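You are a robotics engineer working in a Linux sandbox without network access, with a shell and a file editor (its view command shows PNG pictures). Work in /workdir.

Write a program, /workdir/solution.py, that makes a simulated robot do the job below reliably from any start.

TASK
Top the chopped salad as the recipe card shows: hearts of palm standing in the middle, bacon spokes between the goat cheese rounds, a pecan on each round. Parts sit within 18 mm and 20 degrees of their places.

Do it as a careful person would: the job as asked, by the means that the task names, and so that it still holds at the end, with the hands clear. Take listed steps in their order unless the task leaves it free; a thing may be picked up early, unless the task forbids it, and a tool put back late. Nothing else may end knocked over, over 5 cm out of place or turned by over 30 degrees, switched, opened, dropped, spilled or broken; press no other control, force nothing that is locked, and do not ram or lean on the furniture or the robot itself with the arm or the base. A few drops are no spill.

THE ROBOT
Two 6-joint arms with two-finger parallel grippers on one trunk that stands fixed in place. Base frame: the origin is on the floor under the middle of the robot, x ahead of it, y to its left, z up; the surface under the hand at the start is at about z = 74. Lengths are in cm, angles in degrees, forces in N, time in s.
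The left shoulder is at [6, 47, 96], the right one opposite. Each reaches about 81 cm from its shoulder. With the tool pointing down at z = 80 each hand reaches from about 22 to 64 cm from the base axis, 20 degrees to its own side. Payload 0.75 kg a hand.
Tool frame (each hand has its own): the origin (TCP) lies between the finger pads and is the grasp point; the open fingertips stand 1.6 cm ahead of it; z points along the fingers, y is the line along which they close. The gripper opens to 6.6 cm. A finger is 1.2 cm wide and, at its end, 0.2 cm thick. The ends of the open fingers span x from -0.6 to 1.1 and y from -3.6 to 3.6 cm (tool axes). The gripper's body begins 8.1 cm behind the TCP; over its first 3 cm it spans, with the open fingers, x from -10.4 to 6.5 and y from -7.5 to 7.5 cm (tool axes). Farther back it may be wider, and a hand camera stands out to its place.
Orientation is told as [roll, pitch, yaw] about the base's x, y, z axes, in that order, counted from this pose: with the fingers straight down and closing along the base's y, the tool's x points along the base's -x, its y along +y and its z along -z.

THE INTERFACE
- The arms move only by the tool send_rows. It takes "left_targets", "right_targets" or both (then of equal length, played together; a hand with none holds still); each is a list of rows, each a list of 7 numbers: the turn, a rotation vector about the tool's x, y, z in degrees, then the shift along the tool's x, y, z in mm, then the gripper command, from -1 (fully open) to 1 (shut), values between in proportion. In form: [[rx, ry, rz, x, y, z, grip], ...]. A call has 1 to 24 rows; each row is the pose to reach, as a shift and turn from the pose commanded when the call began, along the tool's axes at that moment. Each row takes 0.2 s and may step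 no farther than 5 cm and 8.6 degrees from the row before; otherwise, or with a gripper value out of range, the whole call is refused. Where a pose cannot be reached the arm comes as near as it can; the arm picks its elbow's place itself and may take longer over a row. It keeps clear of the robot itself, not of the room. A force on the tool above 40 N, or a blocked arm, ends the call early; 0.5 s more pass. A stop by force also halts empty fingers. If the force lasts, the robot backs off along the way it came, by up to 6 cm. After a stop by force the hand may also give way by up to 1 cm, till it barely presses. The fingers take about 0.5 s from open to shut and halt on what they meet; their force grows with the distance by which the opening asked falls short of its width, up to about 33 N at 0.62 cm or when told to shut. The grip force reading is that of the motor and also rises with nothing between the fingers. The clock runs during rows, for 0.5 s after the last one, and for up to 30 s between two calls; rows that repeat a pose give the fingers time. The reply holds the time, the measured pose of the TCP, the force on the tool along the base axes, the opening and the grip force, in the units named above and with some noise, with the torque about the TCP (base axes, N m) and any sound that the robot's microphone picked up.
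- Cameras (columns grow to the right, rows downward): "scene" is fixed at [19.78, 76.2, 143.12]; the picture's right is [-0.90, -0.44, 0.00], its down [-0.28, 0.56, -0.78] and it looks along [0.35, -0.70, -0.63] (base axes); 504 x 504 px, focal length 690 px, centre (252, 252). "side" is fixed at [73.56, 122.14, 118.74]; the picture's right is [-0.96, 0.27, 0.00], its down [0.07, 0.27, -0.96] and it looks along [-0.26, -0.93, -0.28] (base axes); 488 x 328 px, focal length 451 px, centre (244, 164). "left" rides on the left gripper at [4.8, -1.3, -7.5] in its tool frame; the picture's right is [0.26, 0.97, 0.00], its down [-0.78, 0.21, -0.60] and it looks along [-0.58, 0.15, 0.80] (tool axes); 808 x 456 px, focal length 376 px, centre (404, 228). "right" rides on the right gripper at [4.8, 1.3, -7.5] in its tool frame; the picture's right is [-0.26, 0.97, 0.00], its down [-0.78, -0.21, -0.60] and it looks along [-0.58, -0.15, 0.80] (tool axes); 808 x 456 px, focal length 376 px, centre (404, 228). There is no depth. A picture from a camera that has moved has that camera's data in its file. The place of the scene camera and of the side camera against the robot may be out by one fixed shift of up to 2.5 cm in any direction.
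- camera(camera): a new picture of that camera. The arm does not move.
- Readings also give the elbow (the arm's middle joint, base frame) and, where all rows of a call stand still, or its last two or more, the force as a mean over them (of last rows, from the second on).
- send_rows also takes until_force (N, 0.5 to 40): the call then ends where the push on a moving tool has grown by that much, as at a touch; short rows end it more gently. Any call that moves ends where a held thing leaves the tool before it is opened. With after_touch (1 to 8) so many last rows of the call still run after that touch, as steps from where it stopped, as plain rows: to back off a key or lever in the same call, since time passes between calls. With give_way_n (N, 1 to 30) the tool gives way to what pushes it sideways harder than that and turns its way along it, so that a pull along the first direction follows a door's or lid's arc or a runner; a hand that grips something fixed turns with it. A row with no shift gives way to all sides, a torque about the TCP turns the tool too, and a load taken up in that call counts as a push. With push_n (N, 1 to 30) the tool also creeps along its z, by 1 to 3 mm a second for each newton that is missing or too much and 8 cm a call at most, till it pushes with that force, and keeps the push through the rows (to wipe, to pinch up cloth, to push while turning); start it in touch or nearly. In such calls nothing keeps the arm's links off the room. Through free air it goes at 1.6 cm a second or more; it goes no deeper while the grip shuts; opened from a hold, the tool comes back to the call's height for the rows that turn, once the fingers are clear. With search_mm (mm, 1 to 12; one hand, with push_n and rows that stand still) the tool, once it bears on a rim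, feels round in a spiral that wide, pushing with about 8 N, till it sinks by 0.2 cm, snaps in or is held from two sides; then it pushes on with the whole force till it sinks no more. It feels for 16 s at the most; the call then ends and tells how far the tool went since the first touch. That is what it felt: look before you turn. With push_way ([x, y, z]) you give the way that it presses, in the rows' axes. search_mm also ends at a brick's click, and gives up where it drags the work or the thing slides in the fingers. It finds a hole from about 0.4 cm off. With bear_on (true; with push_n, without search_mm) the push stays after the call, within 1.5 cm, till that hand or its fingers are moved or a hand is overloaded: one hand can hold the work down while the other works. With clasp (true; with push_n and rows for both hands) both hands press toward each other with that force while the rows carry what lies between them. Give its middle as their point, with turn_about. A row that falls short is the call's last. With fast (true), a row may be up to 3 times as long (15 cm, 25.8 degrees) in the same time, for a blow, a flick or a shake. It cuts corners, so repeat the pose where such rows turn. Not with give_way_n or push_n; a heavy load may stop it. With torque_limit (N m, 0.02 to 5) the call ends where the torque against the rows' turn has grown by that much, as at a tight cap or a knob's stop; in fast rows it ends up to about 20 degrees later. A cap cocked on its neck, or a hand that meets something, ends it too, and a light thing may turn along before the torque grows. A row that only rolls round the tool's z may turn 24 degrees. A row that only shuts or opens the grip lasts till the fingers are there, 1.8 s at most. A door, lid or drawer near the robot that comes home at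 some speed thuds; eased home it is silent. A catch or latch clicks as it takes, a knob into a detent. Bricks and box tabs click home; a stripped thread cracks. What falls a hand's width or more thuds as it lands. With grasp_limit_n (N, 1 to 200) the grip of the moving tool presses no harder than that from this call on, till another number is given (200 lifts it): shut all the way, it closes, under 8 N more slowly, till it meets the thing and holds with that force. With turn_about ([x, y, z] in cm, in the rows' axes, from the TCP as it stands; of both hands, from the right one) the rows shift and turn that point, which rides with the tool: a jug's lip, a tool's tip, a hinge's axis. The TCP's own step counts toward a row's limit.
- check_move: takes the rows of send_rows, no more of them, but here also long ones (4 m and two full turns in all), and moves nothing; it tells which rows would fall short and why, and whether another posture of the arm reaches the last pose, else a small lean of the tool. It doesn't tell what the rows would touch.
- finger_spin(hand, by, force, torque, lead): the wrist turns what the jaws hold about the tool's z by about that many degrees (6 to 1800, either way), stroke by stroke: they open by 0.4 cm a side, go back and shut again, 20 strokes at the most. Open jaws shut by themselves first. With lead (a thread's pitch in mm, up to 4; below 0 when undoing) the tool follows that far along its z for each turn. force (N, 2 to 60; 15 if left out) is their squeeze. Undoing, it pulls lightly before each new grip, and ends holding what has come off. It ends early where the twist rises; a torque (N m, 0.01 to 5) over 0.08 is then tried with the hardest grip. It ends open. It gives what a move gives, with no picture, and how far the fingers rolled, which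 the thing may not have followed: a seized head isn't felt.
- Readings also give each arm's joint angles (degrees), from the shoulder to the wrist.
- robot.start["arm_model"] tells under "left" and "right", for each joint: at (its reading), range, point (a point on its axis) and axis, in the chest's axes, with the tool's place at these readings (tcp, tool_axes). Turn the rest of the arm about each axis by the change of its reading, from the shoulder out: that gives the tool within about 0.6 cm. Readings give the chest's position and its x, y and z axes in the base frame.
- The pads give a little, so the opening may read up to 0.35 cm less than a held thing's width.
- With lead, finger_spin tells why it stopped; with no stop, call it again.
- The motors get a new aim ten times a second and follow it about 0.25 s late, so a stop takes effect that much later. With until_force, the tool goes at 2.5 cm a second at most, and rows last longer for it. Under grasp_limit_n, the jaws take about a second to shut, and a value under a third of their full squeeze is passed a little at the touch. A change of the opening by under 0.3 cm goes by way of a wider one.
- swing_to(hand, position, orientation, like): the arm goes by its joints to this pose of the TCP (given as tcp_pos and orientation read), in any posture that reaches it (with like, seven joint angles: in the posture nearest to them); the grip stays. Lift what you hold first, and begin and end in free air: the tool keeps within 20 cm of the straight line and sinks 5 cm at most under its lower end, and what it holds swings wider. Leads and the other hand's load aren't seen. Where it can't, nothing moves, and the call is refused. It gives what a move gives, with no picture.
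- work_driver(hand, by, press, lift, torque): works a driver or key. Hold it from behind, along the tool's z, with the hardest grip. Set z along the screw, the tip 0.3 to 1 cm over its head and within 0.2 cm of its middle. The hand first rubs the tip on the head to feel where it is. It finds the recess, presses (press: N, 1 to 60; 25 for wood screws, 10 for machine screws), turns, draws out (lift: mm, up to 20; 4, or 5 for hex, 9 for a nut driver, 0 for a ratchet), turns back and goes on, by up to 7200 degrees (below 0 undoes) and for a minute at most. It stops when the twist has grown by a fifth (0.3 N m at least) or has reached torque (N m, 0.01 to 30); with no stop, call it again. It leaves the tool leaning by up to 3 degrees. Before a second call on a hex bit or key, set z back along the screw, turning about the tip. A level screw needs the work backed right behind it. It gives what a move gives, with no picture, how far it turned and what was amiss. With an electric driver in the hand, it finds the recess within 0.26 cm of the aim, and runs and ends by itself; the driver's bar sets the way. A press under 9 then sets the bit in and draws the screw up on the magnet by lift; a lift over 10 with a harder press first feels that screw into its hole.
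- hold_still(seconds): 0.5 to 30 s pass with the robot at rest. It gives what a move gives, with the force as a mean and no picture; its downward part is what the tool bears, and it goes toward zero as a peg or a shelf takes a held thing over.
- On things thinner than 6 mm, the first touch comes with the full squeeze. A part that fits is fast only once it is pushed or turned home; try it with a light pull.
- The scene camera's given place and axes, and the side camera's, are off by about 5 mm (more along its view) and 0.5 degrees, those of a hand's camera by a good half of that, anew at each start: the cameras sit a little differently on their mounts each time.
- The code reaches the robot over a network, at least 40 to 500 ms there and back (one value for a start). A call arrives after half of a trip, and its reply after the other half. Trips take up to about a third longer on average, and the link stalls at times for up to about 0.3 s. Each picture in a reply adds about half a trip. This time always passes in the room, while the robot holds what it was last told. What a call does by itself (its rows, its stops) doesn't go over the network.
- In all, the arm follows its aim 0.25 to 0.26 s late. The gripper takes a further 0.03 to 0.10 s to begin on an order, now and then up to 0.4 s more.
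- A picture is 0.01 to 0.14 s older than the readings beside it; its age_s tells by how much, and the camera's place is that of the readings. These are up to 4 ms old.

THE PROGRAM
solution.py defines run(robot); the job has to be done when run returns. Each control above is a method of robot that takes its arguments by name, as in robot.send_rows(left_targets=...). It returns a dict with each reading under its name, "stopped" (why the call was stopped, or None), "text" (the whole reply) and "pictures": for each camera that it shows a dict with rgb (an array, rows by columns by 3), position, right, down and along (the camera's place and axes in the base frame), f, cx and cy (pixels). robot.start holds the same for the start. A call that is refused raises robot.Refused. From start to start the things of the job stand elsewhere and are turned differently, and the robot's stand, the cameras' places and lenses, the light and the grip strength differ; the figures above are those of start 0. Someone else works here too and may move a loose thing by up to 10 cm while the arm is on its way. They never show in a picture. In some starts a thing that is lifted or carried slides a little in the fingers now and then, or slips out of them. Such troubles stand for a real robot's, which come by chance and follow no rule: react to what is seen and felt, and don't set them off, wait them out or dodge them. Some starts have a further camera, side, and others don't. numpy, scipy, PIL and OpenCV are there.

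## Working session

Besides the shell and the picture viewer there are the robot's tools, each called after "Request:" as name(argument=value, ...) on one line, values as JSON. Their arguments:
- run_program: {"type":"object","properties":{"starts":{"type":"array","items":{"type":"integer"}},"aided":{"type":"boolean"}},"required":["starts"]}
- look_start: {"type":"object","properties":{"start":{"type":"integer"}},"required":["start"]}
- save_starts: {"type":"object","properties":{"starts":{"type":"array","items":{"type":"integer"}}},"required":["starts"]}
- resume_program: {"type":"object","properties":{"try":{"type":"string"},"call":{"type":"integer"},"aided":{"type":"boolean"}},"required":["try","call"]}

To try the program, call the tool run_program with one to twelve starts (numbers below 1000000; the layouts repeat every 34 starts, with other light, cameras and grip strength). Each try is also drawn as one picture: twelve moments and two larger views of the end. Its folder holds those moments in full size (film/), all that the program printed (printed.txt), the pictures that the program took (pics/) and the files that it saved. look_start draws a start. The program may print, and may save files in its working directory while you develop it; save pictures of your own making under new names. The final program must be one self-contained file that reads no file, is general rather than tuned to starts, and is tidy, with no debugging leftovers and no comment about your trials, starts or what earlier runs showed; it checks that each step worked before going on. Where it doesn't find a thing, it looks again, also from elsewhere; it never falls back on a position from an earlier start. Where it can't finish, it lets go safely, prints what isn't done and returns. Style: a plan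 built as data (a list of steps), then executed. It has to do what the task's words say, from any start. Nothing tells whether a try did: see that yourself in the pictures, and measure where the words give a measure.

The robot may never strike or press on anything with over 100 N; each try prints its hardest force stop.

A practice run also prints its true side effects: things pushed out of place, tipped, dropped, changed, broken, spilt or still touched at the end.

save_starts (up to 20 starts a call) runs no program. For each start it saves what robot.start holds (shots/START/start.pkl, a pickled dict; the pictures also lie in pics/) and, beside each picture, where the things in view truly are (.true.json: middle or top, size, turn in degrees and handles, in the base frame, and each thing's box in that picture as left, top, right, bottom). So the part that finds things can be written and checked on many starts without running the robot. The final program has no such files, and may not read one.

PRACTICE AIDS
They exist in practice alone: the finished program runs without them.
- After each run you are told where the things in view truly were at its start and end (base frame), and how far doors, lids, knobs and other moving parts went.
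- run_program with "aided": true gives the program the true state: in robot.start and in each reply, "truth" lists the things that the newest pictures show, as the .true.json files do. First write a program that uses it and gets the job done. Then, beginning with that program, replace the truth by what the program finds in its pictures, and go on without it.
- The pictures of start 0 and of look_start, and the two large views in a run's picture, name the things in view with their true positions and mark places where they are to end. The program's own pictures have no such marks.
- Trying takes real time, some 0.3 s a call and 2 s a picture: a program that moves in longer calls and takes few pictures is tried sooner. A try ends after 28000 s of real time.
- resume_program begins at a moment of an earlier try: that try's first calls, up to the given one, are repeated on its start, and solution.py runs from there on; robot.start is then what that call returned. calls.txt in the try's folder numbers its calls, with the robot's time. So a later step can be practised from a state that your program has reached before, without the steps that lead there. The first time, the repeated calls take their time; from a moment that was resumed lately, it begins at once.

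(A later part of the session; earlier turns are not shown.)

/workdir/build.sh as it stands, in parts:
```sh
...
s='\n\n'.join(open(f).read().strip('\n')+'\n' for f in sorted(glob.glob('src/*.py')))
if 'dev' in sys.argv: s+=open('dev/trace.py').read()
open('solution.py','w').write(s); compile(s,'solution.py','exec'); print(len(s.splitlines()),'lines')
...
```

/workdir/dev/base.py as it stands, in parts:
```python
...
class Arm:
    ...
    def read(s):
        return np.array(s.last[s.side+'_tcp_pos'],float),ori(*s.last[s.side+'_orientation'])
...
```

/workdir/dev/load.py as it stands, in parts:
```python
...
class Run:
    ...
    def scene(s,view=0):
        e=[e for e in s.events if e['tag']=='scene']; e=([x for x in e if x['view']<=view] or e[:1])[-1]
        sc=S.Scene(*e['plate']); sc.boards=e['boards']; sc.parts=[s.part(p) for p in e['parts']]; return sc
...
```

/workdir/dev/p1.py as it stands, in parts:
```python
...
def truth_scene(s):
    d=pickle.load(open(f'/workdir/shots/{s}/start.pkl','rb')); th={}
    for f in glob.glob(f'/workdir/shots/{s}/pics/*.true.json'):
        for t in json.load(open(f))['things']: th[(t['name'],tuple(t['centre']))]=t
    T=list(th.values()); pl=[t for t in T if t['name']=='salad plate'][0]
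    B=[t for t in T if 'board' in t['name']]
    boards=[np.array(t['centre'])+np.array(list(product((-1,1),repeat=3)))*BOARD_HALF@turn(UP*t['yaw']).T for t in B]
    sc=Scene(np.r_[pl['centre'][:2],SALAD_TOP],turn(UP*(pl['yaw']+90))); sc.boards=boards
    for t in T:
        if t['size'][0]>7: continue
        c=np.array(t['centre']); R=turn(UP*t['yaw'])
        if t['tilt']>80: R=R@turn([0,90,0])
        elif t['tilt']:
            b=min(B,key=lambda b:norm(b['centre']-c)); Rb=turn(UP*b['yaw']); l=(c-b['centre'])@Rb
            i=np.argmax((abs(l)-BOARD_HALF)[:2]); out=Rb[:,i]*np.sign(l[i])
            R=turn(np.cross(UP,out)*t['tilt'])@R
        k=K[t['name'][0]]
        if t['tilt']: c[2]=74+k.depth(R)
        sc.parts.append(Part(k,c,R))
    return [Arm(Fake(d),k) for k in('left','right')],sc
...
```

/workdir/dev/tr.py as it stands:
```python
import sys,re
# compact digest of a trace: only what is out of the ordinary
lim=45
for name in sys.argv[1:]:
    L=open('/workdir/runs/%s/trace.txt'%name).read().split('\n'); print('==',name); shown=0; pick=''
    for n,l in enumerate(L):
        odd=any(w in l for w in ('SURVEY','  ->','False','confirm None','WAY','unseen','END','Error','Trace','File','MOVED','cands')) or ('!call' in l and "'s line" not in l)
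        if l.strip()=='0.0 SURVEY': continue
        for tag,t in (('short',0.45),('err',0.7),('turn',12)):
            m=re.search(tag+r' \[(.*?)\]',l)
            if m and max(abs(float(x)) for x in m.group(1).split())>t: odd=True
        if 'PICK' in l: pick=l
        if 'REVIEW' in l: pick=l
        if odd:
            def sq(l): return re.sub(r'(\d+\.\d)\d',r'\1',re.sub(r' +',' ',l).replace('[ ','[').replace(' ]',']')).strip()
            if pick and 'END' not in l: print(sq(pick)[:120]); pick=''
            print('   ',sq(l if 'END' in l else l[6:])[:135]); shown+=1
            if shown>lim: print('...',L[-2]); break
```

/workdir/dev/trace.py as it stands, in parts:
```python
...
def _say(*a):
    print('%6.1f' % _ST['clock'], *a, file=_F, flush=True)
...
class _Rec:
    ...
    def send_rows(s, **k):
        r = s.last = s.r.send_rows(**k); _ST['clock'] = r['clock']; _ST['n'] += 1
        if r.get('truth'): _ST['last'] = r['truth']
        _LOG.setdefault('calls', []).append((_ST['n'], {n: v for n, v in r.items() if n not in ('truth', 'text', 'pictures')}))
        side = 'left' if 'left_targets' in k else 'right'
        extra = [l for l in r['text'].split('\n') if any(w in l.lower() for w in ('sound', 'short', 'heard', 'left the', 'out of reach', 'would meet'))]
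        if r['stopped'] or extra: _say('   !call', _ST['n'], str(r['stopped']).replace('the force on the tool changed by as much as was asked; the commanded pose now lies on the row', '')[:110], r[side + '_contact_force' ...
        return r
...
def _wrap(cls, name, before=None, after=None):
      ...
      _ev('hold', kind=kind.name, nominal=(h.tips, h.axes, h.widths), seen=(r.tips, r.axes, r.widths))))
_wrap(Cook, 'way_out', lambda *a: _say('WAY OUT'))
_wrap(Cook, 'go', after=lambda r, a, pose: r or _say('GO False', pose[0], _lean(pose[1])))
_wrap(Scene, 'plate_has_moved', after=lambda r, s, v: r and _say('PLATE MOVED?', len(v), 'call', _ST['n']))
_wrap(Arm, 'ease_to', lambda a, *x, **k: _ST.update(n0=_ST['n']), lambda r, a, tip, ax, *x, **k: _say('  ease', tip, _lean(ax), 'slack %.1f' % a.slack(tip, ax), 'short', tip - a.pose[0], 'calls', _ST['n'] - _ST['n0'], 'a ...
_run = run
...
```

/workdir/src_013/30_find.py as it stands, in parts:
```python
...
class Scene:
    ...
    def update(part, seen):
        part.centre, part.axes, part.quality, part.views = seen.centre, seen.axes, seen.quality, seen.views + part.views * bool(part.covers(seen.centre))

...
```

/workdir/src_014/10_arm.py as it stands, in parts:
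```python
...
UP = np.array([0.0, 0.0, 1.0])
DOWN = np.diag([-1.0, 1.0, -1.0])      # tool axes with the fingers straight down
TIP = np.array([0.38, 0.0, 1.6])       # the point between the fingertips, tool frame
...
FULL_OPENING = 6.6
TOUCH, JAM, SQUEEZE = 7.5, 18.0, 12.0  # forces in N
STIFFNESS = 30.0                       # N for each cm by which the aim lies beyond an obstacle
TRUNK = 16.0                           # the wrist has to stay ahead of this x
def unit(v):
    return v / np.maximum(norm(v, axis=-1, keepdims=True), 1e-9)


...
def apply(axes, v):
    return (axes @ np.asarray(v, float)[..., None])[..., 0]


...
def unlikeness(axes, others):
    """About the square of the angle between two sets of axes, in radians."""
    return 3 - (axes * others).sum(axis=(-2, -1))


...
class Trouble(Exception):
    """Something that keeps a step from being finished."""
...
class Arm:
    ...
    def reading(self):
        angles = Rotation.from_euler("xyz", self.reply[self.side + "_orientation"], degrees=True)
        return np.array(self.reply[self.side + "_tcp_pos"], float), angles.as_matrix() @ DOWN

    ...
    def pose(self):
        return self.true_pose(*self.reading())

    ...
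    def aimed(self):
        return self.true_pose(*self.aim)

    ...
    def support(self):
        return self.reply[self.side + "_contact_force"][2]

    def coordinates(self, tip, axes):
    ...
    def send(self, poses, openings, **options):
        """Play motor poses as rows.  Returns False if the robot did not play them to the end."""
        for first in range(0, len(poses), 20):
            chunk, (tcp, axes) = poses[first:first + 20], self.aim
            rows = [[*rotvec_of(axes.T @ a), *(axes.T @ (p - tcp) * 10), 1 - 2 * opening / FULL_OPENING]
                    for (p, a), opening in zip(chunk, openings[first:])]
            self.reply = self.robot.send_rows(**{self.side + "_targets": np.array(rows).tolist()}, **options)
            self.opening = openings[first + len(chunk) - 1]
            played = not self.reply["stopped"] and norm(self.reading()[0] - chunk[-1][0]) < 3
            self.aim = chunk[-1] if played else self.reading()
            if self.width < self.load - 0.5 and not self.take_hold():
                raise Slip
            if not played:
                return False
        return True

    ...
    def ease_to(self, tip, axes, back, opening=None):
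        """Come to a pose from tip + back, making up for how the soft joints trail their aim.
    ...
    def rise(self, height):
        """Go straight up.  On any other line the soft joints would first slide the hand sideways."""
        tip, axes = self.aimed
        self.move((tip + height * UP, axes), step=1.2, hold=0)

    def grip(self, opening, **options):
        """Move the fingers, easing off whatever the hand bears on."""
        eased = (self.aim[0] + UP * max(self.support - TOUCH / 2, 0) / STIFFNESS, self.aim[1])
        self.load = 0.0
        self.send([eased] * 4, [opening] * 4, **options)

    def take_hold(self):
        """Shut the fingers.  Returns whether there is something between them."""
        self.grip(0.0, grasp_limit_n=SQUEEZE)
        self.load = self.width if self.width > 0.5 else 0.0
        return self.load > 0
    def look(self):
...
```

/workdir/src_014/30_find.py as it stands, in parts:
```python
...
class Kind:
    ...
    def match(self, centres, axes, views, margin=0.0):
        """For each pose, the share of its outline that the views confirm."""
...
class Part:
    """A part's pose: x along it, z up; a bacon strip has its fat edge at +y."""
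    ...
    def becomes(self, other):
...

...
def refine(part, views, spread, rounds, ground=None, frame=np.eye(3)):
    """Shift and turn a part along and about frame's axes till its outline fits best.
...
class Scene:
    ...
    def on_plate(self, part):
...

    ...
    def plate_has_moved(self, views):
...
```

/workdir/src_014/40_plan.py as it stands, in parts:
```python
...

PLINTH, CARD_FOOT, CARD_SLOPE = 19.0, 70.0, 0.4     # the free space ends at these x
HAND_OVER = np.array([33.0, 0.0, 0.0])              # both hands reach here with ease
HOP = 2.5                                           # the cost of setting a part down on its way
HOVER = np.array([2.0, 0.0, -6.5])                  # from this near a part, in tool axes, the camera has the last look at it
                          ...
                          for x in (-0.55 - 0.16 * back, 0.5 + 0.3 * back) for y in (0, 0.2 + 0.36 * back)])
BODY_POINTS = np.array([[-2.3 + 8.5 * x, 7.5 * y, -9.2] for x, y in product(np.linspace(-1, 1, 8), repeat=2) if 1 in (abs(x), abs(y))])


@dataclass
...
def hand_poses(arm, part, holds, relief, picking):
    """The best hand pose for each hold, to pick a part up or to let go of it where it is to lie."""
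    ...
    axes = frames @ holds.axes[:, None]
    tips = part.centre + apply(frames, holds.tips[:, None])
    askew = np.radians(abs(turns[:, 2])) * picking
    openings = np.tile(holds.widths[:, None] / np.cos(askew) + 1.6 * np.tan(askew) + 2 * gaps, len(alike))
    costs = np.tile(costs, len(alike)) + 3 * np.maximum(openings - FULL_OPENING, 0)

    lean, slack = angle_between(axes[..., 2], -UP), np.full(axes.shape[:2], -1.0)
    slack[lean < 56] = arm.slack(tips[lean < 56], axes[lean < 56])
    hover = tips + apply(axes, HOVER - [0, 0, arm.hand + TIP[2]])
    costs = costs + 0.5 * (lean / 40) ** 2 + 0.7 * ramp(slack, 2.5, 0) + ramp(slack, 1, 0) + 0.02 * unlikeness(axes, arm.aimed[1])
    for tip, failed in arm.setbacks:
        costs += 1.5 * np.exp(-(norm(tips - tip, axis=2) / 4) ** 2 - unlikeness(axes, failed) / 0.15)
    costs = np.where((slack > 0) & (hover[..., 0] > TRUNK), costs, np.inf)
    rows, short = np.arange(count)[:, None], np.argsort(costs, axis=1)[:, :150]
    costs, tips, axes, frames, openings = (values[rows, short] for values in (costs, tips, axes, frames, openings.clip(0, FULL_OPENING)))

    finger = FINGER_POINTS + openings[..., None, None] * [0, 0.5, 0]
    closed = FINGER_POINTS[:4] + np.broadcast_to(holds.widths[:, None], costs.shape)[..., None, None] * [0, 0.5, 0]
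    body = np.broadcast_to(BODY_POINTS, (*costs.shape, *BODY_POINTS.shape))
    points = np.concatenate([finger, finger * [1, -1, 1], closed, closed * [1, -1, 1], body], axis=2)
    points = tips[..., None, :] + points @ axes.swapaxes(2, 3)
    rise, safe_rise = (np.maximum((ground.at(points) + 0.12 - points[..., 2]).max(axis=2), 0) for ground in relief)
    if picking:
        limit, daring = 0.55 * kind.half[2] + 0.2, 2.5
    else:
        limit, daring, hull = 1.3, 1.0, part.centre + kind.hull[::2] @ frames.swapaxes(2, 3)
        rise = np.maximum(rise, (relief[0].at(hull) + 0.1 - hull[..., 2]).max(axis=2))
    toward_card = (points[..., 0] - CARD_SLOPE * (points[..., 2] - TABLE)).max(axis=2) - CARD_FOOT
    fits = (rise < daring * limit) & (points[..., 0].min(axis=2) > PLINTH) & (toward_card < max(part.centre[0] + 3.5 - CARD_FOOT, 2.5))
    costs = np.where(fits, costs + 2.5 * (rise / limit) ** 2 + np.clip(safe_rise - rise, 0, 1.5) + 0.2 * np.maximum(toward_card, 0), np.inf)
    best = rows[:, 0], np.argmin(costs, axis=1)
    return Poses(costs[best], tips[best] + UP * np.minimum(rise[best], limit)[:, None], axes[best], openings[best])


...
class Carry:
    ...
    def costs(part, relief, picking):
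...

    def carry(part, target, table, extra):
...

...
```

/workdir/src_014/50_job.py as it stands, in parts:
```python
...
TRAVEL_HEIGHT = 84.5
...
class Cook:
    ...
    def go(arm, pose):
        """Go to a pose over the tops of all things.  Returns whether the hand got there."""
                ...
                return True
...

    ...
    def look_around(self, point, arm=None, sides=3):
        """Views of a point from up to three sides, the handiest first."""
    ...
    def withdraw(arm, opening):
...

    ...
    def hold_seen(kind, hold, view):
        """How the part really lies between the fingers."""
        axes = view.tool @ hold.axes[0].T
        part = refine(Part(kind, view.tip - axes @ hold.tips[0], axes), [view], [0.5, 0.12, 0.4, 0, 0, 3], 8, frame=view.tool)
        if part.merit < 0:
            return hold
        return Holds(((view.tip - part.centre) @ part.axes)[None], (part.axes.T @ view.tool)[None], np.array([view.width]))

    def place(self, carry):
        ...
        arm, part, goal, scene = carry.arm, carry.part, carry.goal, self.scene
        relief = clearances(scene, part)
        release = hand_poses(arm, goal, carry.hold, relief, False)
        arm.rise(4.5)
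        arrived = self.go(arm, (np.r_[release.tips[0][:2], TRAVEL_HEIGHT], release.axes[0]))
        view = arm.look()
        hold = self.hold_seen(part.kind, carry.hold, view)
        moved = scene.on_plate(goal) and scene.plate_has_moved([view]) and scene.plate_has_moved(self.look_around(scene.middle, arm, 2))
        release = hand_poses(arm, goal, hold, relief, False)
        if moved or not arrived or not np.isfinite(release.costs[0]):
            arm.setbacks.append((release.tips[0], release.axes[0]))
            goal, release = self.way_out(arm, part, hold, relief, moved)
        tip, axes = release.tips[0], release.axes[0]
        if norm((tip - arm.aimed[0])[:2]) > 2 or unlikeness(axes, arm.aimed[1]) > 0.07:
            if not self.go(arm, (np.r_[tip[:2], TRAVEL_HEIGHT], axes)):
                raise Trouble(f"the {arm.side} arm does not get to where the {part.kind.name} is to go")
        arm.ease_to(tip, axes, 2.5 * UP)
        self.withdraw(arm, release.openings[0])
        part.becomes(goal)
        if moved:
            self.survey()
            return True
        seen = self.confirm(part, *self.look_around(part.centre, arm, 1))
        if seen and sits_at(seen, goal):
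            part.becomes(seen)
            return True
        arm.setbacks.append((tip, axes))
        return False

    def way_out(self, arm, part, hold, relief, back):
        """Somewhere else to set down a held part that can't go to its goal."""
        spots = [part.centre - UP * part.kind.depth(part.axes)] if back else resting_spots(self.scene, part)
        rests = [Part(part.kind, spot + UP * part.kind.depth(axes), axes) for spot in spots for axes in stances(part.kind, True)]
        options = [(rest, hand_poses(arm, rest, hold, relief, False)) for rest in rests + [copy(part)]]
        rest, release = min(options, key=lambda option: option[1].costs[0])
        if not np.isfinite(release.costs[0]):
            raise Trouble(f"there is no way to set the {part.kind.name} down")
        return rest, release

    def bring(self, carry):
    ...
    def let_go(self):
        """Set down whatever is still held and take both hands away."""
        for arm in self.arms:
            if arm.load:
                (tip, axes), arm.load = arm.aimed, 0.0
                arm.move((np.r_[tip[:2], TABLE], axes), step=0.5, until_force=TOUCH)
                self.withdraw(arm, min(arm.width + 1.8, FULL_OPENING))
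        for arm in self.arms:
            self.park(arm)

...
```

```bash
cd /workdir && python3 - <<'P'
import re
def sub(f,a,b,n=1):
    s=open(f).read(); assert s.count(a)==n,(f,a,s.count(a)); open(f,'w').write(s.replace(a,b))
A='src/10_arm.py'
sub(A,'''TOUCH, JAM, SQUEEZE = 7.5, 18.0, 12.0  # forces in N
STIFFNESS = 30.0                       # N for each cm by which the aim lies beyond an obstacle''','''TOUCH, JAM, SQUEEZE = 4.5, 18.0, 12.0  # forces in N
STIFFNESS = 8.0                        # N for each cm by which the aim lies below what the hand rests on''')
sub(A,'''        return self.reply[self.side + "_contact_force"][2]
''','''        """The upward force on the hand, from its share across the arm: along it, the reading is mostly friction."""
        out = unit(self.reading()[0] - self.shoulder)
        across = UP - out * out[2]
        return across @ self.reply[self.side + "_contact_force"] / across[2]
''')
sub(A,'''            played = not self.reply["stopped"] and norm(self.reading()[0] - chunk[-1][0]) < 3
            self.aim = chunk[-1] if played else self.reading()
''','''            lag = norm(self.reading()[0] - chunk[-1][0])
            played = not self.reply["stopped"] and lag < 4
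            self.aim = chunk[-1] if played and lag < 1.5 else self.reading()
''')
sub(A,'''        """Move the fingers, easing off whatever the hand bears on."""
        eased = (self.aim[0] + UP * max(self.support - TOUCH / 2, 0) / STIFFNESS, self.aim[1])
        self.load = 0.0
        self.send([eased] * 4, [opening] * 4, **options)

    def take_hold(self):
        """Shut the fingers.  Returns whether there is something between them."""
        self.grip(0.0, grasp_limit_n=SQUEEZE)
''','''        """Move the fingers, after easing off whatever the hand bears on so that they don't drag it."""
        self.load = 0.0
        if self.support > 0.6 * TOUCH:
            self.send([(self.aim[0] + UP * min(self.support / STIFFNESS, 2.0), self.aim[1])], [self.opening])
        self.send([self.aim] * 3, [opening] * 3, **options)

    def take_hold(self):
        """Shut the fingers till they stand still.  Returns whether there is something between them."""
        for _ in range(4):
            before = self.width
            self.grip(0.0, grasp_limit_n=SQUEEZE)
            if self.width > before - 0.08:
                break
''')
PL='src/40_plan.py'
sub(PL,'''PLINTH, CARD_FOOT, CARD_SLOPE = 19.0, 70.0, 0.4     # the free space ends at these x
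''','''PLINTH, PLINTH_TOP = 19.0, 85.0                     # the robot's stand ends at this x and z
CARD_FOOT, CARD_SLOPE = 70.0, 0.4                   # the recipe card leans back from beyond this x
''')
sub(PL,'''BODY_POINTS = np.array([[-2.3 + 8.5 * x, 7.5 * y, -9.2] for x, y in product(np.linspace(-1, 1, 8), repeat=2) if 1 in (abs(x), abs(y))])
''','''BODY_POINTS = np.array([[-2.3 + 8.5 * x, 7.5 * y, -9.2] for x, y in product(np.linspace(-1, 1, 8), repeat=2) if 1 in (abs(x), abs(y))]
                       + [[-11.5, 0, -13], [-10.5, 2.5, -16], [-10.5, -2.5, -16]])
''')
sub(PL,'''    hover = tips + apply(axes, HOVER - [0, 0, arm.hand + TIP[2]])
''','')
sub(PL,'''np.where((slack > 0) & (hover[..., 0] > TRUNK), costs, np.inf)''','''np.where(slack > 0, costs, np.inf)''')
sub(PL,'''    fits = (rise < daring * limit) & (points[..., 0].min(axis=2) > PLINTH) & (toward_card < max(part.centre[0] + 3.5 - CARD_FOOT, 2.5))
''','''    fits = (rise < daring * limit) & (toward_card < max(part.centre[0] + 3.5 - CARD_FOOT, 2.5))
    for swept in [points, points + apply(axes, HOVER)[..., None, :]][:1 + picking]:
        fits &= (swept[..., 0] > PLINTH - 6 * (swept[..., 2] > PLINTH_TOP)).all(axis=2)
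''')
J='src/50_job.py'
sub(J,'''        """How the part really lies between the fingers."""
        axes = view.tool @ hold.axes[0].T
        part = refine(Part(kind, view.tip - axes @ hold.tips[0], axes), [view], [0.5, 0.12, 0.4, 0, 0, 3], 8, frame=view.tool)
        if part.merit < 0:
            return hold
''','''        """How the part really lies between the fingers.  The larger a shift, the plainer it has to be."""
        axes = view.tool @ hold.axes[0].T
        meant = Part(kind, view.tip - axes @ hold.tips[0], axes)
        part = refine(meant, [view], [0.5, 0.12, 0.4, 0, 0, 3], 8, frame=view.tool)
        gain = part.quality - kind.match(meant.centre[None], axes[None], [view])[0]
        if part.merit < 0 or gain < 0.15 * norm(part.centre - meant.centre) ** 2:
            return hold
''')
s=open(J).read(); a=s.index('        release = hand_poses(arm, goal, hold, relief, False)\n        if moved'); b=s.index('        part.becomes(goal)')
s=s[:a]+'''        adjusted = hand_poses(arm, goal, hold, relief, False)
        release, tries = adjusted if np.isfinite(adjusted.costs[0]) else release, 0
        while not (tries or arrived and not moved) or not self.set_down(arm, release):
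            arm.setbacks.append((release.tips[0], release.axes[0]))
            goal, release = self.way_out(arm, part, hold, relief, moved)
            tries += 1
            if tries > 3 or not np.isfinite(release.costs[0]):
                raise Trouble(f"there is no way to set the {part.kind.name} down")
'''+s[b:]
open(J,'w').write(s)
sub(J,'''        arm.setbacks.append((tip, axes))
        return False

''','''        arm.setbacks.append((release.tips[0], release.axes[0]))
        return False

    def set_down(self, arm, release):
        """Lower the held part, and let go of it only if the hand gets there.  Returns whether it did."""
        tip, axes = release.tips[0], release.axes[0]
        if norm((tip - arm.aimed[0])[:2]) > 2 or unlikeness(axes, arm.aimed[1]) > 0.07:
            if not self.go(arm, (np.r_[tip[:2], TRAVEL_HEIGHT], axes)):
                return False
        arm.ease_to(tip, axes, 2.5 * UP)
        if norm(tip - arm.pose[0]) > 1.2:
            arm.rise(4.5)
            return False
        self.withdraw(arm, release.openings[0])
        return True

''')
sub(J,'''        rest, release = min(options, key=lambda option: option[1].costs[0])
        if not np.isfinite(release.costs[0]):
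            raise Trouble(f"there is no way to set the {part.kind.name} down")
        return rest, release
''','''        return min(options, key=lambda option: option[1].costs[0])
''')
sub(J,'until_force=TOUCH)','until_force=2 * TOUCH)')
P
sed -n '/def place(/,/def set_down/p' src/50_job.py
```

```text
    def place(self, carry):
        """Carry the held part to its goal and let go of it there.  Returns whether it is seen to sit there."""
        arm, part, goal, scene = carry.arm, carry.part, carry.goal, self.scene
        relief = clearances(scene, part)
        release = hand_poses(arm, goal, carry.hold, relief, False)
        arm.rise(4.5)
        arrived = self.go(arm, (np.r_[release.tips[0][:2], TRAVEL_HEIGHT], release.axes[0]))
        view = arm.look()
        hold = self.hold_seen(part.kind, carry.hold, view)
        moved = scene.on_plate(goal) and scene.plate_has_moved([view]) and scene.plate_has_moved(self.look_around(scene.middle, arm, 2))
        adjusted = hand_poses(arm, goal, hold, relief, False)
        release, tries = adjusted if np.isfinite(adjusted.costs[0]) else release, 0
        while not (tries or arrived and not moved) or not self.set_down(arm, release):
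            arm.setbacks.append((release.tips[0], release.axes[0]))
            goal, release = self.way_out(arm, part, hold, relief, moved)
            tries += 1
            if tries > 3 or not np.isfinite(release.costs[0]):
                raise Trouble(f"there is no way to set the {part.kind.name} down")
        part.becomes(goal)
        if moved:
            self.survey()
            return True
        seen = self.confirm(part, *self.look_around(part.centre, arm, 1))
        if seen and sits_at(seen, goal):
            part.becomes(seen)
            return True
        arm.setbacks.append((release.tips[0], release.axes[0]))
        return False

    def set_down(self, arm, release):
```

```bash
cd /workdir && cat > dev/ed.py <<'P'
def sub(f,a,b,n=1):
    f='/workdir/'+f; s=open(f).read(); assert s.count(a)==n,(f,a,s.count(a)); open(f,'w').write(s.replace(a,b))
def between(f,a,b,new):
    f='/workdir/'+f; s=open(f).read(); i=s.index(a); j=s.index(b,i); open(f,'w').write(s[:i]+new+s[j:])
A,V,F,PL,J='src/10_arm.py','src/20_view.py','src/30_find.py','src/40_plan.py','src/50_job.py'
P
PYTHONPATH=dev python3 - <<'P'
from ed import *
between(J,'        arrived = self.go(arm, (np.r_[release','        part.becomes(goal)','''        self.go(arm, (np.r_[release.tips[0][:2], TRAVEL_HEIGHT], release.axes[0]))
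        view = arm.look()
        hold = self.hold_seen(part.kind, carry.hold, view)
        adjusted = hand_poses(arm, goal, hold, relief, False)
        release = adjusted if np.isfinite(adjusted.costs[0]) else release
        moved = scene.on_plate(goal) and scene.plate_has_moved([view]) and scene.plate_has_moved(self.look_around(scene.middle, arm, 2))
        if moved:
            goal, release = self.way_out(arm, part, hold, relief, moved)
        for _ in range(4):
            if np.isfinite(release.costs[0]) and self.set_down(arm, release):
                break
            arm.setbacks.append((release.tips[0], release.axes[0]))
            goal, release = self.way_out(arm, part, hold, relief, moved)
        else:
            raise Trouble(f"there is no way to set the {part.kind.name} down")
''')
sub(A,'''            lag = norm(self.reading()[0] - chunk[-1][0])
            played = not self.reply["stopped"] and lag < 4
            self.aim = chunk[-1] if played and lag < 1.5 else self.reading()
''','''            played = not self.reply["stopped"] and norm(self.reading()[0] - chunk[-1][0]) < 3.5
            self.aim = chunk[-1] if played else self.reading()
''')
sub(A,'''                return False
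        return True

    def move''','''                return False
        if norm(self.reading()[0] - self.aim[0]) > 1.5:     # more than the joints give: the robot has shifted its aim
            self.aim = self.reading()
        return True

    def move''')
s=open('dev/trace.py').read()
s=s.replace("_wrap(Cook, 'way_out'","_wrap(Cook, 'set_down', after=lambda r, *a: r or _say('SET DOWN False'))\n_wrap(Arm, 'take_hold', lambda a: _ST.update(p0=a.pose[0], n1=_ST['n']), lambda r, a: _say('  grip calls', _ST['n'] - _ST['n1'], 'slid', a.pose[0] - _ST['p0'], 'sup %.1f' % a.support, 'g', a.reply[a.side + '_finger_force']))\n_wrap(Cook, 'way_out'")
s=s.replace("'F', a.reply[a.side + '_contact_force']))","'sup %.1f' % a.support))")
s=s.replace("_LOG.setdefault('calls', []).append((_ST['n'], {","_LOG.setdefault('calls', []).append((_ST['n'], {'rows': k} | {")
open('dev/trace.py','w').write(s)
P
./build.sh dev; cd dev; (OMP_NUM_THREADS=1 python3 p1.py "list(range(0,34,2))" > p1a.txt 2>&1 &) ; (OMP_NUM_THREADS=1 python3 p1.py "list(range(1,34,2))" > p1b.txt 2>&1 &)
```

```text
1474 lines
```

```bash
cd /workdir && cat runs/014_start56/printed.txt | head -20; ls runs/014_start56/film runs/014_start56/pics | head -30; cat runs/014_start56/pics/$(ls runs/014_start56/pics | grep json | tail -1) | head -c 600; ls /tmp/bash_jobs.* | wc -l
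```

```text
The salad is topped.
runs/014_start56/film:
00_0s.png
01_39s.png
02_62s.png
03_127s.png
04_201s.png
05_256s.png
06_359s.png
07_445s.png
08_617s.png
09_855s.png
10_950s.png
11_1083s.png

runs/014_start56/pics:
000_left.json
000_left.png
000_right.json
000_right.png
000_scene.json
000_scene.png
000_side.json
000_side.png
005_left.json
005_left.png
008_left.json
008_left.png
010_left.json
010_left.png
013_left.json
{"position": [52.28, -4.01, 100.08], "right": [0.9096, -0.199, 0.3649], "down": [-0.3056, -0.9152, 0.2627], "along": [0.2817, -0.3505, -0.8932], "f": 375.9, "cx": 404.0, "cy": 228.0, "age_s": 0.042}2
```

```bash
cd /workdir/dev && cat > score.py <<'P'
# score.py RUN...            : from the last truth in an aided run's log
# score.py - < lines "label px py pyaw | h x y z ... | b x y z yaw ... | g x y z ... | p x y z yaw ..."
import sys,pickle,numpy as np
from itertools import permutations
SPEC={'h':(1.93,0,78.1,0),'b':(6.67,60,77.3,1),'g':(6.7,0,77.6,0),'c':(6.7,0,78.9,1)}
def score(label,pl,parts):
    out=[];ok=True
    for k,(r,a0,z,yawed) in SPEC.items():
        A=pl[2]+90+a0+np.array([0,120,240]); G=np.c_[pl[0]+r*np.cos(np.radians(A)),pl[1]+r*np.sin(np.radians(A)),[z]*3]; Q=np.array(parts.get(k,[]))
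        if len(Q)<3: out.append(k+' only %d seen'%len(Q)); ok=False; continue
        p=list(min(permutations(range(len(Q)),3),key=lambda p:np.linalg.norm(Q[list(p),:3]-G,axis=1).max())); d=np.linalg.norm(Q[p,:3]-G,axis=1)*10
        per=360 if k=='b' else 180
        e=abs((Q[p,3]-A+per/2)%per-per/2) if yawed else np.zeros(3)
        ok&=d.max()<18 and e.max()<20 and abs(Q[p,2]-z).max()<0.35
        out.append('%s %s mm'%(k,'/'.join('%.0f'%x for x in d))+(' %s deg'%'/'.join('%.0f'%x for x in e) if yawed else '')+(' dz%.1f'%abs(Q[p,2]-z).max() if abs(Q[p,2]-z).max()>0.15 else ''))
    print(label,'OK ' if ok else 'BAD',' | '.join(out))
if sys.argv[1]=='-':
    for l in sys.stdin:
        if not l.strip(): continue
        f=[x.split() for x in l.split('|')]; parts={}
        for k,x in zip('hbgc',f[1:]):
            v=np.array(x,float).reshape(3,-1); parts[k]=np.c_[v,np.zeros((3,4-v.shape[1]))]
        score(f[0][0],np.array(f[0][1:],float),parts)
else:
    for name in sys.argv[1:]:
        d=pickle.load(open('/workdir/runs/%s/log.pkl'%name,'rb')); seen={}
        for v in d['views'][-3:]:
            for t in v['truth'] or []: seen[t['name'],tuple(np.round(t['centre'],0))]=t
        pl=[t for t in seen.values() if t['name']=='salad plate'][-1]; parts={}
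        for t in seen.values():
            if t['size'][0]<7: parts.setdefault(t['name'][0],[]).append([*t['centre'],t['yaw']])
        score(name,[*pl['centre'][:2],pl['yaw']],parts)
P
python3 score.py 014_start{1,5,8,12,56,65}; cat p1a.txt p1b.txt
```

```text
014_start1 OK  h 3/2/9 mm | b 4/3/1 mm 1/2/4 deg | g 6/3/3 mm | c 4/1/5 mm 4/1/3 deg
014_start5 OK  h 6/2/6 mm | b 4/4/1 mm 3/1/1 deg | g 4/12/4 mm | c 2/8/4 mm 3/0/1 deg
014_start8 OK  h 0/6/2 mm | b 1/1/4 mm 3/0/3 deg | g 9/4/5 mm | c 9/10/1 mm 5/2/2 deg
014_start12 OK  h 4/3/2 mm | b 4/1/3 mm 3/3/1 deg | g 6/2/3 mm | c 6/2/5 mm 1/0/4 deg
014_start56 OK  h 2/2/4 mm | b 2/2/4 mm 5/2/3 deg | g 8/3/4 mm | c 6/8/4 mm 5/8/2 deg
014_start65 OK  h 2/6/4 mm | b 1/4/2 mm 0/3/1 deg | g 7/2/6 mm | c 8/3/6 mm 4/2/2 deg
```

Request:
run_program(starts=[56,1,5,65], aided=true)

```text
start 56: the program ran to its end; ended at 1023 s after 490 calls; force stops 0; side effects: none; picture: runs/018_start56/film.png
truly, at the start (base frame, cm): salad plate middle [61.7, -9.5, 75.4], turned -91.0 degrees; heart of palm piece middle [44.2, 4.1, 75.3], turned 155.0 degrees; heart of palm piece middle [31.2, 19.7, 75.3], turned -164.0 degrees; heart of palm piece middle [42.0, 23.1, 75.3], turned -7.0 degrees; bacon strip middle [73.4, -44.3, 74.5], turned 119.0 degrees; bacon strip middle [59.0, -36.5, 75.5], turned -147.0 degrees; bacon strip middle [39.1, -47.5, 74.5], turned -106.0 degrees; goat cheese round middle [69.7, 23.7, 74.8], turned -57.0 degrees; goat cheese round middle [59.7, 20.6, 75.8], turned -33.0 degrees; goat cheese round middle [60.0, 11.3, 75.8], turned 3.0 degrees; candied pecan middle [51.3, -30.2, 75.5], turned -84.0 degrees; candied pecan middle [52.4, -41.1, 75.5], turned -2.0 degrees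; candied pecan middle [52.5, -50.3, 75.5], turned -111.0 degrees; white prep board middle [57.1, -40.8, 74.5], turned -87.0 degrees; maple prep board middle [56.0, 18.5, 74.5], turned -90.0 degrees
truly, at the end (base frame, cm): salad plate middle [61.8, -9.6, 75.4], turned -91.0 degrees; heart of palm piece middle [64.0, -9.6, 78.1], turned 174.0 degrees; heart of palm piece middle [60.7, -11.7, 78.1], turned 135.0 degrees; heart of palm piece middle [60.9, -8.1, 78.1], turned -110.0 degrees; bacon strip middle [55.3, -9.7, 77.3], turned 177.0 degrees; bacon strip middle [65.0, -15.6, 77.3], turned -67.0 degrees; bacon strip middle [65.3, -4.2, 77.3], turned 59.0 degrees; goat cheese round middle [58.1, -15.5, 77.6], turned -116.0 degrees; goat cheese round middle [68.2, -10.0, 77.6], turned -116.0 degrees; goat cheese round middle [58.7, -3.8, 77.6], turned -48.0 degrees; candied pecan middle [58.2, -15.7, 78.9], turned -120.0 degrees; candied pecan middle [58.4, -3.8, 78.9], turned 116.0 degrees; candied pecan middle [68.1, -10.1, 78.9], turned -174.0 degrees; white prep board middle [57.0, -40.6, 74.5], turned -87.0 degrees; maple prep board middle [56.0, 18.5, 74.5], turned -90.0 degrees
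The salad is topped.

start 1: the program ran to its end; ended at 889 s after 418 calls; force stops 0; side effects: none; picture: runs/018_start1/film.png
truly, at the start (base frame, cm): salad plate middle [56.4, -1.0, 75.4], turned -88.0 degrees; heart of palm piece middle [62.5, 29.3, 75.3], turned -24.0 degrees; heart of palm piece middle [65.4, 17.3, 75.3], turned 130.0 degrees; heart of palm piece middle [46.9, 36.1, 76.3], turned 75.0 degrees; bacon strip middle [56.4, -31.1, 75.5], turned 83.0 degrees; bacon strip middle [31.9, -6.5, 74.5], turned -105.0 degrees; bacon strip middle [59.3, -50.6, 74.5], turned -175.0 degrees; goat cheese round middle [54.5, 44.7, 75.5], turned -9.0 degrees; goat cheese round middle [53.3, 36.4, 75.8], turned -85.0 degrees; goat cheese round middle [53.9, 25.0, 75.8], turned 6.0 degrees; candied pecan middle [47.0, -19.0, 75.5], turned 71.0 degrees; candied pecan middle [45.4, -28.7, 75.5], turned 173.0 degrees; candied pecan middle [45.6, -36.0, 75.5], turned 93.0 degrees; white prep board middle [52.0, -28.9, 74.5], turned -91.0 degrees
truly, at the end (base frame, cm): salad plate middle [56.4, -1.0, 75.4], turned -88.0 degrees; heart of palm piece middle [55.5, 0.7, 78.1], turned -88.0 degrees; heart of palm piece middle [58.3, -1.2, 78.1], turned 99.0 degrees; heart of palm piece middle [55.2, -3.0, 78.1], turned 72.0 degrees; bacon strip middle [59.6, 4.9, 77.3], turned 63.0 degrees; bacon strip middle [59.7, -6.4, 77.3], turned -61.0 degrees; bacon strip middle [49.3, -1.4, 77.3], turned -177.0 degrees; goat cheese round middle [52.9, 5.0, 77.6], turned -131.0 degrees; goat cheese round middle [53.0, -6.7, 77.6], turned -50.0 degrees; goat cheese round middle [63.0, -0.8, 77.6], turned -71.0 degrees; candied pecan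 middle [52.8, 5.4, 78.9], turned 128.0 degrees; candied pecan middle [52.8, -6.7, 78.9], turned -119.0 degrees; candied pecan middle [62.6, -0.6, 78.9], turned 4.0 degrees; maple prep board middle [49.6, 32.1, 74.5], turned -87.0 degrees; white prep board middle [51.9, -29.2, 74.5], turned -91.0 degrees
The salad is topped.

start 5: the program ran to its end; ended at 1510 s after 826 calls; force stops 0; side effects: none; picture: runs/018_start5/film.png
truly, at the start (base frame, cm): salad plate middle [58.3, -4.3, 75.4], turned -92.0 degrees; heart of palm piece middle [57.6, 36.6, 75.3], turned -80.0 degrees; heart of palm piece middle [34.9, 21.9, 76.3], turned -144.0 degrees; heart of palm piece middle [63.9, 32.7, 75.3], turned -59.0 degrees; bacon strip middle [36.9, 1.2, 74.5], turned -13.0 degrees; bacon strip middle [55.3, -52.3, 74.5], turned 32.0 degrees; bacon strip middle [63.9, -23.3, 74.5], turned 67.0 degrees; goat cheese round middle [49.0, 32.0, 75.8], turned -2.0 degrees; goat cheese round middle [47.8, 24.8, 75.8], turned -14.0 degrees; goat cheese round middle [46.7, 17.7, 75.8], turned -6.0 degrees; candied pecan middle [42.1, -22.8, 75.4], turned 96.0 degrees; candied pecan middle [43.7, -32.6, 75.5], turned 103.0 degrees; candied pecan middle [41.9, -41.8, 75.5], turned 1.0 degrees; white prep board middle [46.8, -34.8, 74.5], turned -92.0 degrees; maple prep board middle [43.9, 25.5, 74.5], turned -99.0 degrees
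truly, at the end (base frame, cm): salad plate middle [58.3, -4.4, 75.4], turned -92.0 degrees; heart of palm piece middle [60.4, -4.4, 78.1], turned -62.0 degrees; heart of palm piece middle [57.0, -2.4, 78.1], turned 103.0 degrees; heart of palm piece middle [56.7, -6.6, 78.1], turned -1.0 degrees; bacon strip middle [51.4, -4.4, 77.3], turned 178.0 degrees; bacon strip middle [61.4, -10.4, 77.3], turned -59.0 degrees; bacon strip middle [62.1, 1.7, 77.3], turned 61.0 degrees; goat cheese round middle [54.4, -10.1, 77.6], turned 10.0 degrees; goat cheese round middle [63.7, -5.4, 77.6], turned -105.0 degrees; goat cheese round middle [54.9, 1.9, 77.6], turned 82.0 degrees; candied pecan middle [64.6, -4.5, 78.9], turned -1.0 degrees; candied pecan middle [54.9, 1.8, 78.9], turned -63.0 degrees; candied pecan middle [54.5, -10.0, 78.9], turned 60.0 degrees; white prep board middle [46.8, -34.9, 74.5], turned -92.0 degrees; maple prep board middle [43.9, 25.5, 74.5], turned -99.0 degrees
Not finished: not everything was found. Not in place: 1 x goat cheese round

start 65: the program ran to its end; ended at 1111 s after 483 calls; force stops 0; side effects: none; picture: runs/018_start65/film.png
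truly, at the start (base frame, cm): salad plate middle [53.7, 4.6, 75.4], turned -93.0 degrees; heart of palm piece middle [36.3, 15.1, 75.3], turned 124.0 degrees; heart of palm piece middle [64.2, 34.3, 75.2], turned -96.0 degrees; heart of palm piece middle [28.7, 32.4, 75.3], turned 130.0 degrees; bacon strip middle [61.4, -28.9, 75.5], turned 71.0 degrees; bacon strip middle [62.5, -39.5, 75.1], turned 61.0 degrees; bacon strip middle [68.7, -16.4, 74.5], turned 139.0 degrees; goat cheese round middle [57.4, 45.0, 75.8], turned 4.0 degrees; goat cheese round middle [57.0, 37.8, 75.8], turned -8.0 degrees; goat cheese round middle [56.7, 30.6, 75.8], turned 0.0 degrees; candied pecan middle [48.6, -20.3, 75.5], turned 11.0 degrees; candied pecan middle [49.1, -27.4, 75.5], turned -1.0 degrees; candied pecan middle [49.8, -32.8, 75.5], turned 57.0 degrees; white prep board middle [53.8, -27.1, 74.5], turned -86.0 degrees; maple prep board middle [53.0, 38.0, 74.5], turned -93.0 degrees
truly, at the end (base frame, cm): salad plate middle [53.7, 4.6, 75.4], turned -93.0 degrees; heart of palm piece middle [55.8, 4.5, 78.1], turned 92.0 degrees; heart of palm piece middle [52.9, 6.9, 78.1], turned 9.0 degrees; heart of palm piece middle [52.6, 2.8, 78.1], turned 48.0 degrees; bacon strip middle [56.7, -1.3, 77.3], turned -64.0 degrees; bacon strip middle [57.4, 10.0, 77.3], turned 58.0 degrees; bacon strip middle [47.3, 5.1, 77.3], turned 178.0 degrees; goat cheese round middle [50.8, 10.4, 77.6], turned 55.0 degrees; goat cheese round middle [50.2, -1.3, 77.6], turned -113.0 degrees; goat cheese round middle [60.4, 4.4, 77.6], turned -30.0 degrees; candied pecan middle [50.8, 10.5, 78.9], turned -63.0 degrees; candied pecan middle [50.4, -1.2, 78.9], turned 52.0 degrees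; candied pecan middle [60.1, 5.0, 78.9], turned 179.0 degrees; maple prep board middle [53.0, 38.0, 74.5], turned -93.0 degrees; white prep board middle [53.7, -27.0, 74.5], turned -87.0 degrees
The salad is topped.
```

```bash
cd /workdir && python3 dev/score.py 018_start{56,1,65}; python3 dev/tr.py 018_start{56,1,65} | grep -v 'hold unseen'; python3 dev/tr.py 018_start5 | grep -v 'hold unseen'; cat dev/p1a.txt dev/p1b.txt | cut -c1-120
```

```text
018_start56 OK  h 3/2/5 mm | b 3/3/2 mm 0/2/6 deg | g 4/2/3 mm | c 6/2/4 mm 7/3/1 deg
018_start1 OK  h 3/1/4 mm | b 1/5/3 mm 1/1/3 deg | g 1/3/3 mm | c 5/7/5 mm 2/6/1 deg
018_start65 OK  h 2/6/2 mm | b 2/3/1 mm 1/1/1 deg | g 2/2/3 mm | c 8/2/4 mm 2/0/5 deg
== 018_start56
173.2 PICK call 76 right cost 2.8 h[30.5 19.7 75.3] t0 y-16 q0.7 => h[60.0 -7.7 78.1] t0 y118 q0.0
    picked False w 4.1
    -> h[35.0 23.5 75.3] t0 y-38 q0.7 TRUE[35.7 23.5 75.3] t0 y-164
250.8 PICK call 114 right cost 1.5 h[32.9 9.2 75.3] t0 y1 q0.7 => h[60.0 -7.7 78.1] t0 y118 q0.0
493.3 PICK call 233 right cost 4.7 b[72.7 -44.2 74.5] t0 y119 q0.8 => b[54.4 -9.4 77.3] t0 y178 q0.0
    ease [73.1 -44.4 74.1] lean45 slack 0.7 short [-0.1 -0.4 -0.2] calls 4 aim-pose [-0.1 -0.9 -0.1] sup 4.8
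691.5 PICK call 329 left cost 4.1 g[68.9 23.8 74.6] t0 y-32 q0.5 => g[33. 0. 74.8] t0 y0 q0.0
773.0 REVIEW
    -> p[50.5 -30.1 75.3] t0 y98 q1.0 TRUE[51.2 -30.1 75.5] t0 y-84
922.8 REVIEW
    -> p[57.3 -3.0 78.8] t0 y132 q0.9 TRUE[57.9 -3.1 78.9] t0 y134
    1022.9 END cpu 84 pictures 99 calls 490
== 018_start1
287.1 PICK call 132 right cost 7.6 b[56.3 -31.9 75.4] t0 y82 q0.9 => b[60.2 4. 77.3] t0 y59 q0.0
377.5 PICK call 173 right cost 1.1 b[58.7 -51.5 74.5] t0 y-174 q0.9 => b[50.2 -1.8 77.3] t0 y180 q0.0
    picked False w 3.8
    cands b[50.9 -48.9 74.4] t0 y165 q0.9 ; b[56.2 -50.3 74.4] t0 y166 q0.0
    -> b[50.9 -48.9 74.4] t0 y165 q0.9 TRUE[51.3 -48.1 74.5] t0 y165
473.8 PICK call 220 left cost 6.5 g[54.7 24.6 75.8] t0 y-16 q0.8 => g[33. 9. 74.8] t0 y0 q0.0
517.9 PICK call 241 right cost 4.0 g[33.5 9.0 74.7] t0 y2 q0.5 => g[63.6 -1.8 77.6] t0 y0 q0.0
    -> g[55.4 44.3 75.4] t26 y-26 q0.6 TRUE[54.5 44.7 75.5] t23 y-9
585.0 PICK call 270 left cost 0.6 g[55.4 44.3 75.4] t26 y-26 q0.6 => g[53.5 4. 77.6] t0 y119 q0.0
773.4 PICK call 364 right cost 2.4 p[47.2 -19.7 75.4] t0 y69 q0.9 => p[53.5 3.9 78.8] t0 y119 q0.0
    ease [47.4 -19.8 75.2] lean45 slack 13.5 short [-0.5 0.0 -0.2] calls 5 aim-pose [-0.1 -0.5 -0.2] sup 6.5
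    889.1 END cpu 70 pictures 84 calls 418
== 018_start65
    cands b[62.2 -39.4 75.1] t30 y58 q0.7 ; b[48.7 8.3 77.1] t89 y101 q0.2
362.2 REVIEW
    -> b[61.2 -28.9 75.3] t0 y71 q0.9 TRUE[61.4 -28.9 75.5] t0 y71
461.5 PICK call 194 left cost 1.6 b[33.1 0.0 74.5] t0 y-89 q0.9 => b[56.5 -1.1 77.3] t0 y-63 q0.0
    -> b[62.1 -39.4 74.7] t25 y61 q0.8 TRUE[62.3 -39.4 75.] t31 y62
    1110.8 END cpu 115 pictures 109 calls 483
== 018_start5
    -> h[35.4 21.3 76.3] t0 y-28 q0.7 TRUE[34.9 21.9 76.3] t0 y-144
150.7 PICK call 76 right cost 1.3 h[32.9 9.3 75.2] t0 y-1 q0.7 => h[60.5 -5.2 78.1] t0 y-3 q0.0
    confirm None TRUE[37.9 9.3 75.3] t0 y-79
    picked False w 6.5
    cands h[39.9 8.5 75.3] t0 y-43 q0.6 ; h[32.5 9.0 75.1] t0 y5 q0.0
    -> h[39.9 8.5 75.3] t0 y-43 q0.6 TRUE[39.5 9.1 75.3] t0 y-78
179.5 PICK call 87 right cost 1.2 h[39.9 8.5 75.3] t0 y-43 q0.6 => h[60.5 -5.2 78.1] t0 y-3 q0.0
    ease [40.2 8.6 74.7] lean37 slack 3.4 short [0.0 0.3 0.5] calls 7 aim-pose [0. 0. 0.] sup -1.8
298.2 PICK call 154 right cost 0.8 h[32.7 9.2 75.3] t0 y0 q0.7 => h[57.2 -6.8 78.1] t0 y-123 q0.0
    confirm None TRUE[32.4 9.7 75.3] t0 y-12
    picked False w 6.6
    -> h[32.8 9.2 75.3] t0 y-31 q0.7 TRUE[32.4 9.7 75.3] t0 y-12
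723.3 REVIEW
    -> p[42.0 -23.4 75.2] t38 y97 q1.0 TRUE[42.1 -22.8 75.4] t40 y96
753.5 PICK call 405 right cost 3.4 p[42.0 -23.4 75.2] t38 y97 q1.0 => p[64.8 -5.4 78.8] t0 y-3 q0.0
    placed True p[65.7 -5.6 78.9] t0 y0 q0.9 err [0.9 -0.2 0.1] TRUE[65.8 -4.8 78.9] t0 y1
791.9 PICK call 426 right cost 2.1 p[43.4 -33.1 75.4] t0 y102 q1.0 => p[55.2 1.0 78.8] t0 y116 q0.0
    ease [43.1 -33.2 75.1] lean37 slack 5.1 short [-0.4 -0.0 -0.2] calls 2 aim-pose [-0.1 0.0 0.6] sup 7.0
864.2 REVIEW
    -> p[66.0 -5.6 78.6] t0 y0 q1.0 TRUE[65.8 -4.8 78.9] t0 y1
930.7 REVIEW
    -> g[63.9 -6.2 77.3] t0 y-12 q0.6 TRUE[63.7 -5.4 77.6] t0 y-105
    SURVEY
    cands g[63.9 -6.2 77.4] t0 y-9 q0.6 ; g[56.8 -16.6 77.3] t80 y167 q0.3
    -> g[63.9 -6.2 77.3] t0 y-17 q0.6 TRUE[63.7 -5.4 77.6] t0 y-105
    SURVEY
    cands g[63.9 -6.2 77.4] t0 y-2 q0.7 ; g[75.6 -12.8 74.6] t0 y-8 q0.2
    -> g[63.9 -6.2 77.3] t0 y-13 q0.6 TRUE[63.7 -5.4 77.6] t0 y-105
    SURVEY
    cands g[63.9 -6.2 77.4] t0 y-4 q0.7 ; g[61.4 -16.1 77.2] t72 y8 q0.3
    -> g[63.9 -6.2 77.3] t0 y-11 q0.6 TRUE[63.7 -5.4 77.6] t0 y-105
    SURVEY
    cands g[63.9 -6.2 77.4] t0 y-1 q0.6 ; g[55.9 -16.5 77.3] t80 y-10 q0.3
    -> g[63.9 -6.2 77.3] t0 y-21 q0.6 TRUE[63.7 -5.4 77.6] t0 y-105
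    SURVEY
    cands g[63.9 -6.2 77.3] t0 y-17 q0.7 ; g[48.1 -0.1 77.1] t74 y55 q0.3
    -> g[63.9 -6.2 77.3] t0 y-15 q0.6 TRUE[63.7 -5.4 77.6] t0 y-105
    SURVEY
    1510.1 END cpu 139 pictures 236 calls 826
0 h: l1 l1 l0 | b: r5> l2 r4> l2 r3> l0 | g: l2 l1 l0 | p: r5> l2 r1 r3> l0 54s
2 h: l1 l1 l1 | b: r4> l1 r4> l2 r2 | g: l1 l1 l1 | p: r4> l2 r1 r3> l0 45s
4 h: r2 l1 l3> r1 | b: r7 r5 r3 | g: l7> r4 l1 l4> r0 | p: r5 r2 r1 25s
6 h: l4> r1 l3 l4> r1 | b: r4 r3 r1 | g: l5> r3 l1 l3> r0 | p: r3 r2 r0 49s
8 h: l2 l2 l5 | b: r6 r2 r11> l0 | g: l3 l0 l1 | p: r2 r3> l1 r1 66s
10 h: l3 l2 l7> r1 | b: r4 r4 r7> r1 | g: l6> r3 l1 l3> r0 | p: r3 r2 r0 40s
12 h: l1 l2 l3 | b: r5> l3 r11> l3 ? | g: l2 l2 l0 | p: r5> l3 r1 r3> l0 39s
14 h: l1 l1 l1 | b: r5> l2 r5> l2 r5> l0 | g: l1 l1 l0 | p: r5> l2 r1 r6> l0 62s
16 h: l1 l1 l1 | b: r6> l3 r6> l4 r4> l0 | g: l2 l2 l0 | p: r5> l3 r1 r3> l0 68s
18 h: l2 l1 l5> r2 | b: r1 r2 r6> r0 | g: l4> r1 l0 l3> r0 | p: r2 r2 r0 35s
20 h: l1 l1 l2 | b: r1 r1 r2 | g: l1 l0 l2 | p: r1 r0 r0 7s
22 h: r1 r3 l3> r1 | b: r5 r5 r6 | g: l6> r4 l3 l4> r0 | p: r4 r2 r1 28s
24 h: l1 l1 l1 | b: r4> l1 r4> l1 r6 | g: l1 l1 l0 | p: r4> l2 r0 r3> l0 61s
26 h: l1 l3 l1 | b: r4 r5> l3 r9> r1 | g: l3 l2 l0 | p: r5 r0 r2 50s
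28 h: l1 l1 l1 | b: l4 r4> l1 r7> l0 | g: l1 l1 l0 | p: r4> l1 r0 r3 49s
30 h: l1 l2 l3 | b: r4> l2 l2 r6> l0 | g: l2 l1 l0 | p: r5> l2 r1 r3> l0 52s
32 h: l2 l1 l3> r0 | b: r2 r2 r1 | g: l4> r1 l0 l3> r0 | p: r2 r2 r0 18s
1 h: l2 l1 l3> r1 | b: l6 r6 r1 | g: l7> r5 l1 l3> r0 | p: r5 r2 r0 25s
3 h: l1 l2 l3 | b: r7> l5 r9> l4 r10 | g: l3 l2 l0 | p: r6> l4 r1 r3> l0 71s
5 h: l4> r1 l2 l4> r1 | b: r5 r4 r4> r1 | g: l6> r4 l1 l3> r0 | p: r4 r2 r1 39s
7 h: l1 l1 l1 | b: r2 r4> l2 r1 | g: l1 l1 l0 | p: r3 r0 r2 23s
9 h: l1 l1 l1 | b: l3 r4> l2 r2 | g: l2 l1 l0 | p: r5> l2 r1 r3> l0 82s
11 h: l1 l2 l1 | b: r5> l3 r6> l3 r3 | g: l2 l2 l0 | p: r6> l3 r1 r3> l0 48s
13 h: l1 l1 l1 | b: r5> l2 r1 r3> l0 | g: l2 l1 l1 | p: r2 r4> l1 r2 31s
15 h: l1 l3 l1 | b: r6 r6> l4 r1 | g: l4 l2 l1 | p: r8> l5 r1 r3 38s
17 h: l1 l1 l0 | b: r4> l1 r4> l2 r3> l0 | g: l1 l1 l0 | p: r4> l2 r1 r3> l0 63s
19 h: l0 l0 l2 | b: r0 r2 r3 | g: l1 l0 l1 | p: r2 r0 r2 8s
21 h: l1 l1 l5 | b: l2 r5> l2 r4> l0 | g: l2 l2 l1 | p: r5> l2 r1 r3> l0 53s
23 h: l0 l0 l1 | b: r3> l1 r1 r10> l1 | g: l1 l0 l0 | p: r1 r3 r1 29s
25 h: l0 l1 l1 | b: r2 r1 r4> l0 | g: l0 l0 l0 | p: r1 r0 r2 18s
27 h: l1 l2 l1 | b: l6 l6 r3> l1 | g: l3 l2 l0 | p: r6> l3 r1 r3> l0 74s
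29 h: l1 l1 l1 | b: l1 r4> l1 r4> l0 | g: l1 l1 l0 | p: r4> l1 r1 r3> l0 45s
31 h: l1 l1 l4 | b: r4> l2 r5> l2 r8 | g: l2 l1 l0 | p: r4> l2 r1 r3> l0 53s
33 h: l1 l1 l1 | b: r4> l2 r4> l2 r4> l0 | g: l2 l1 l0 | p: r5> l2 r1 r3> l0 61s
```

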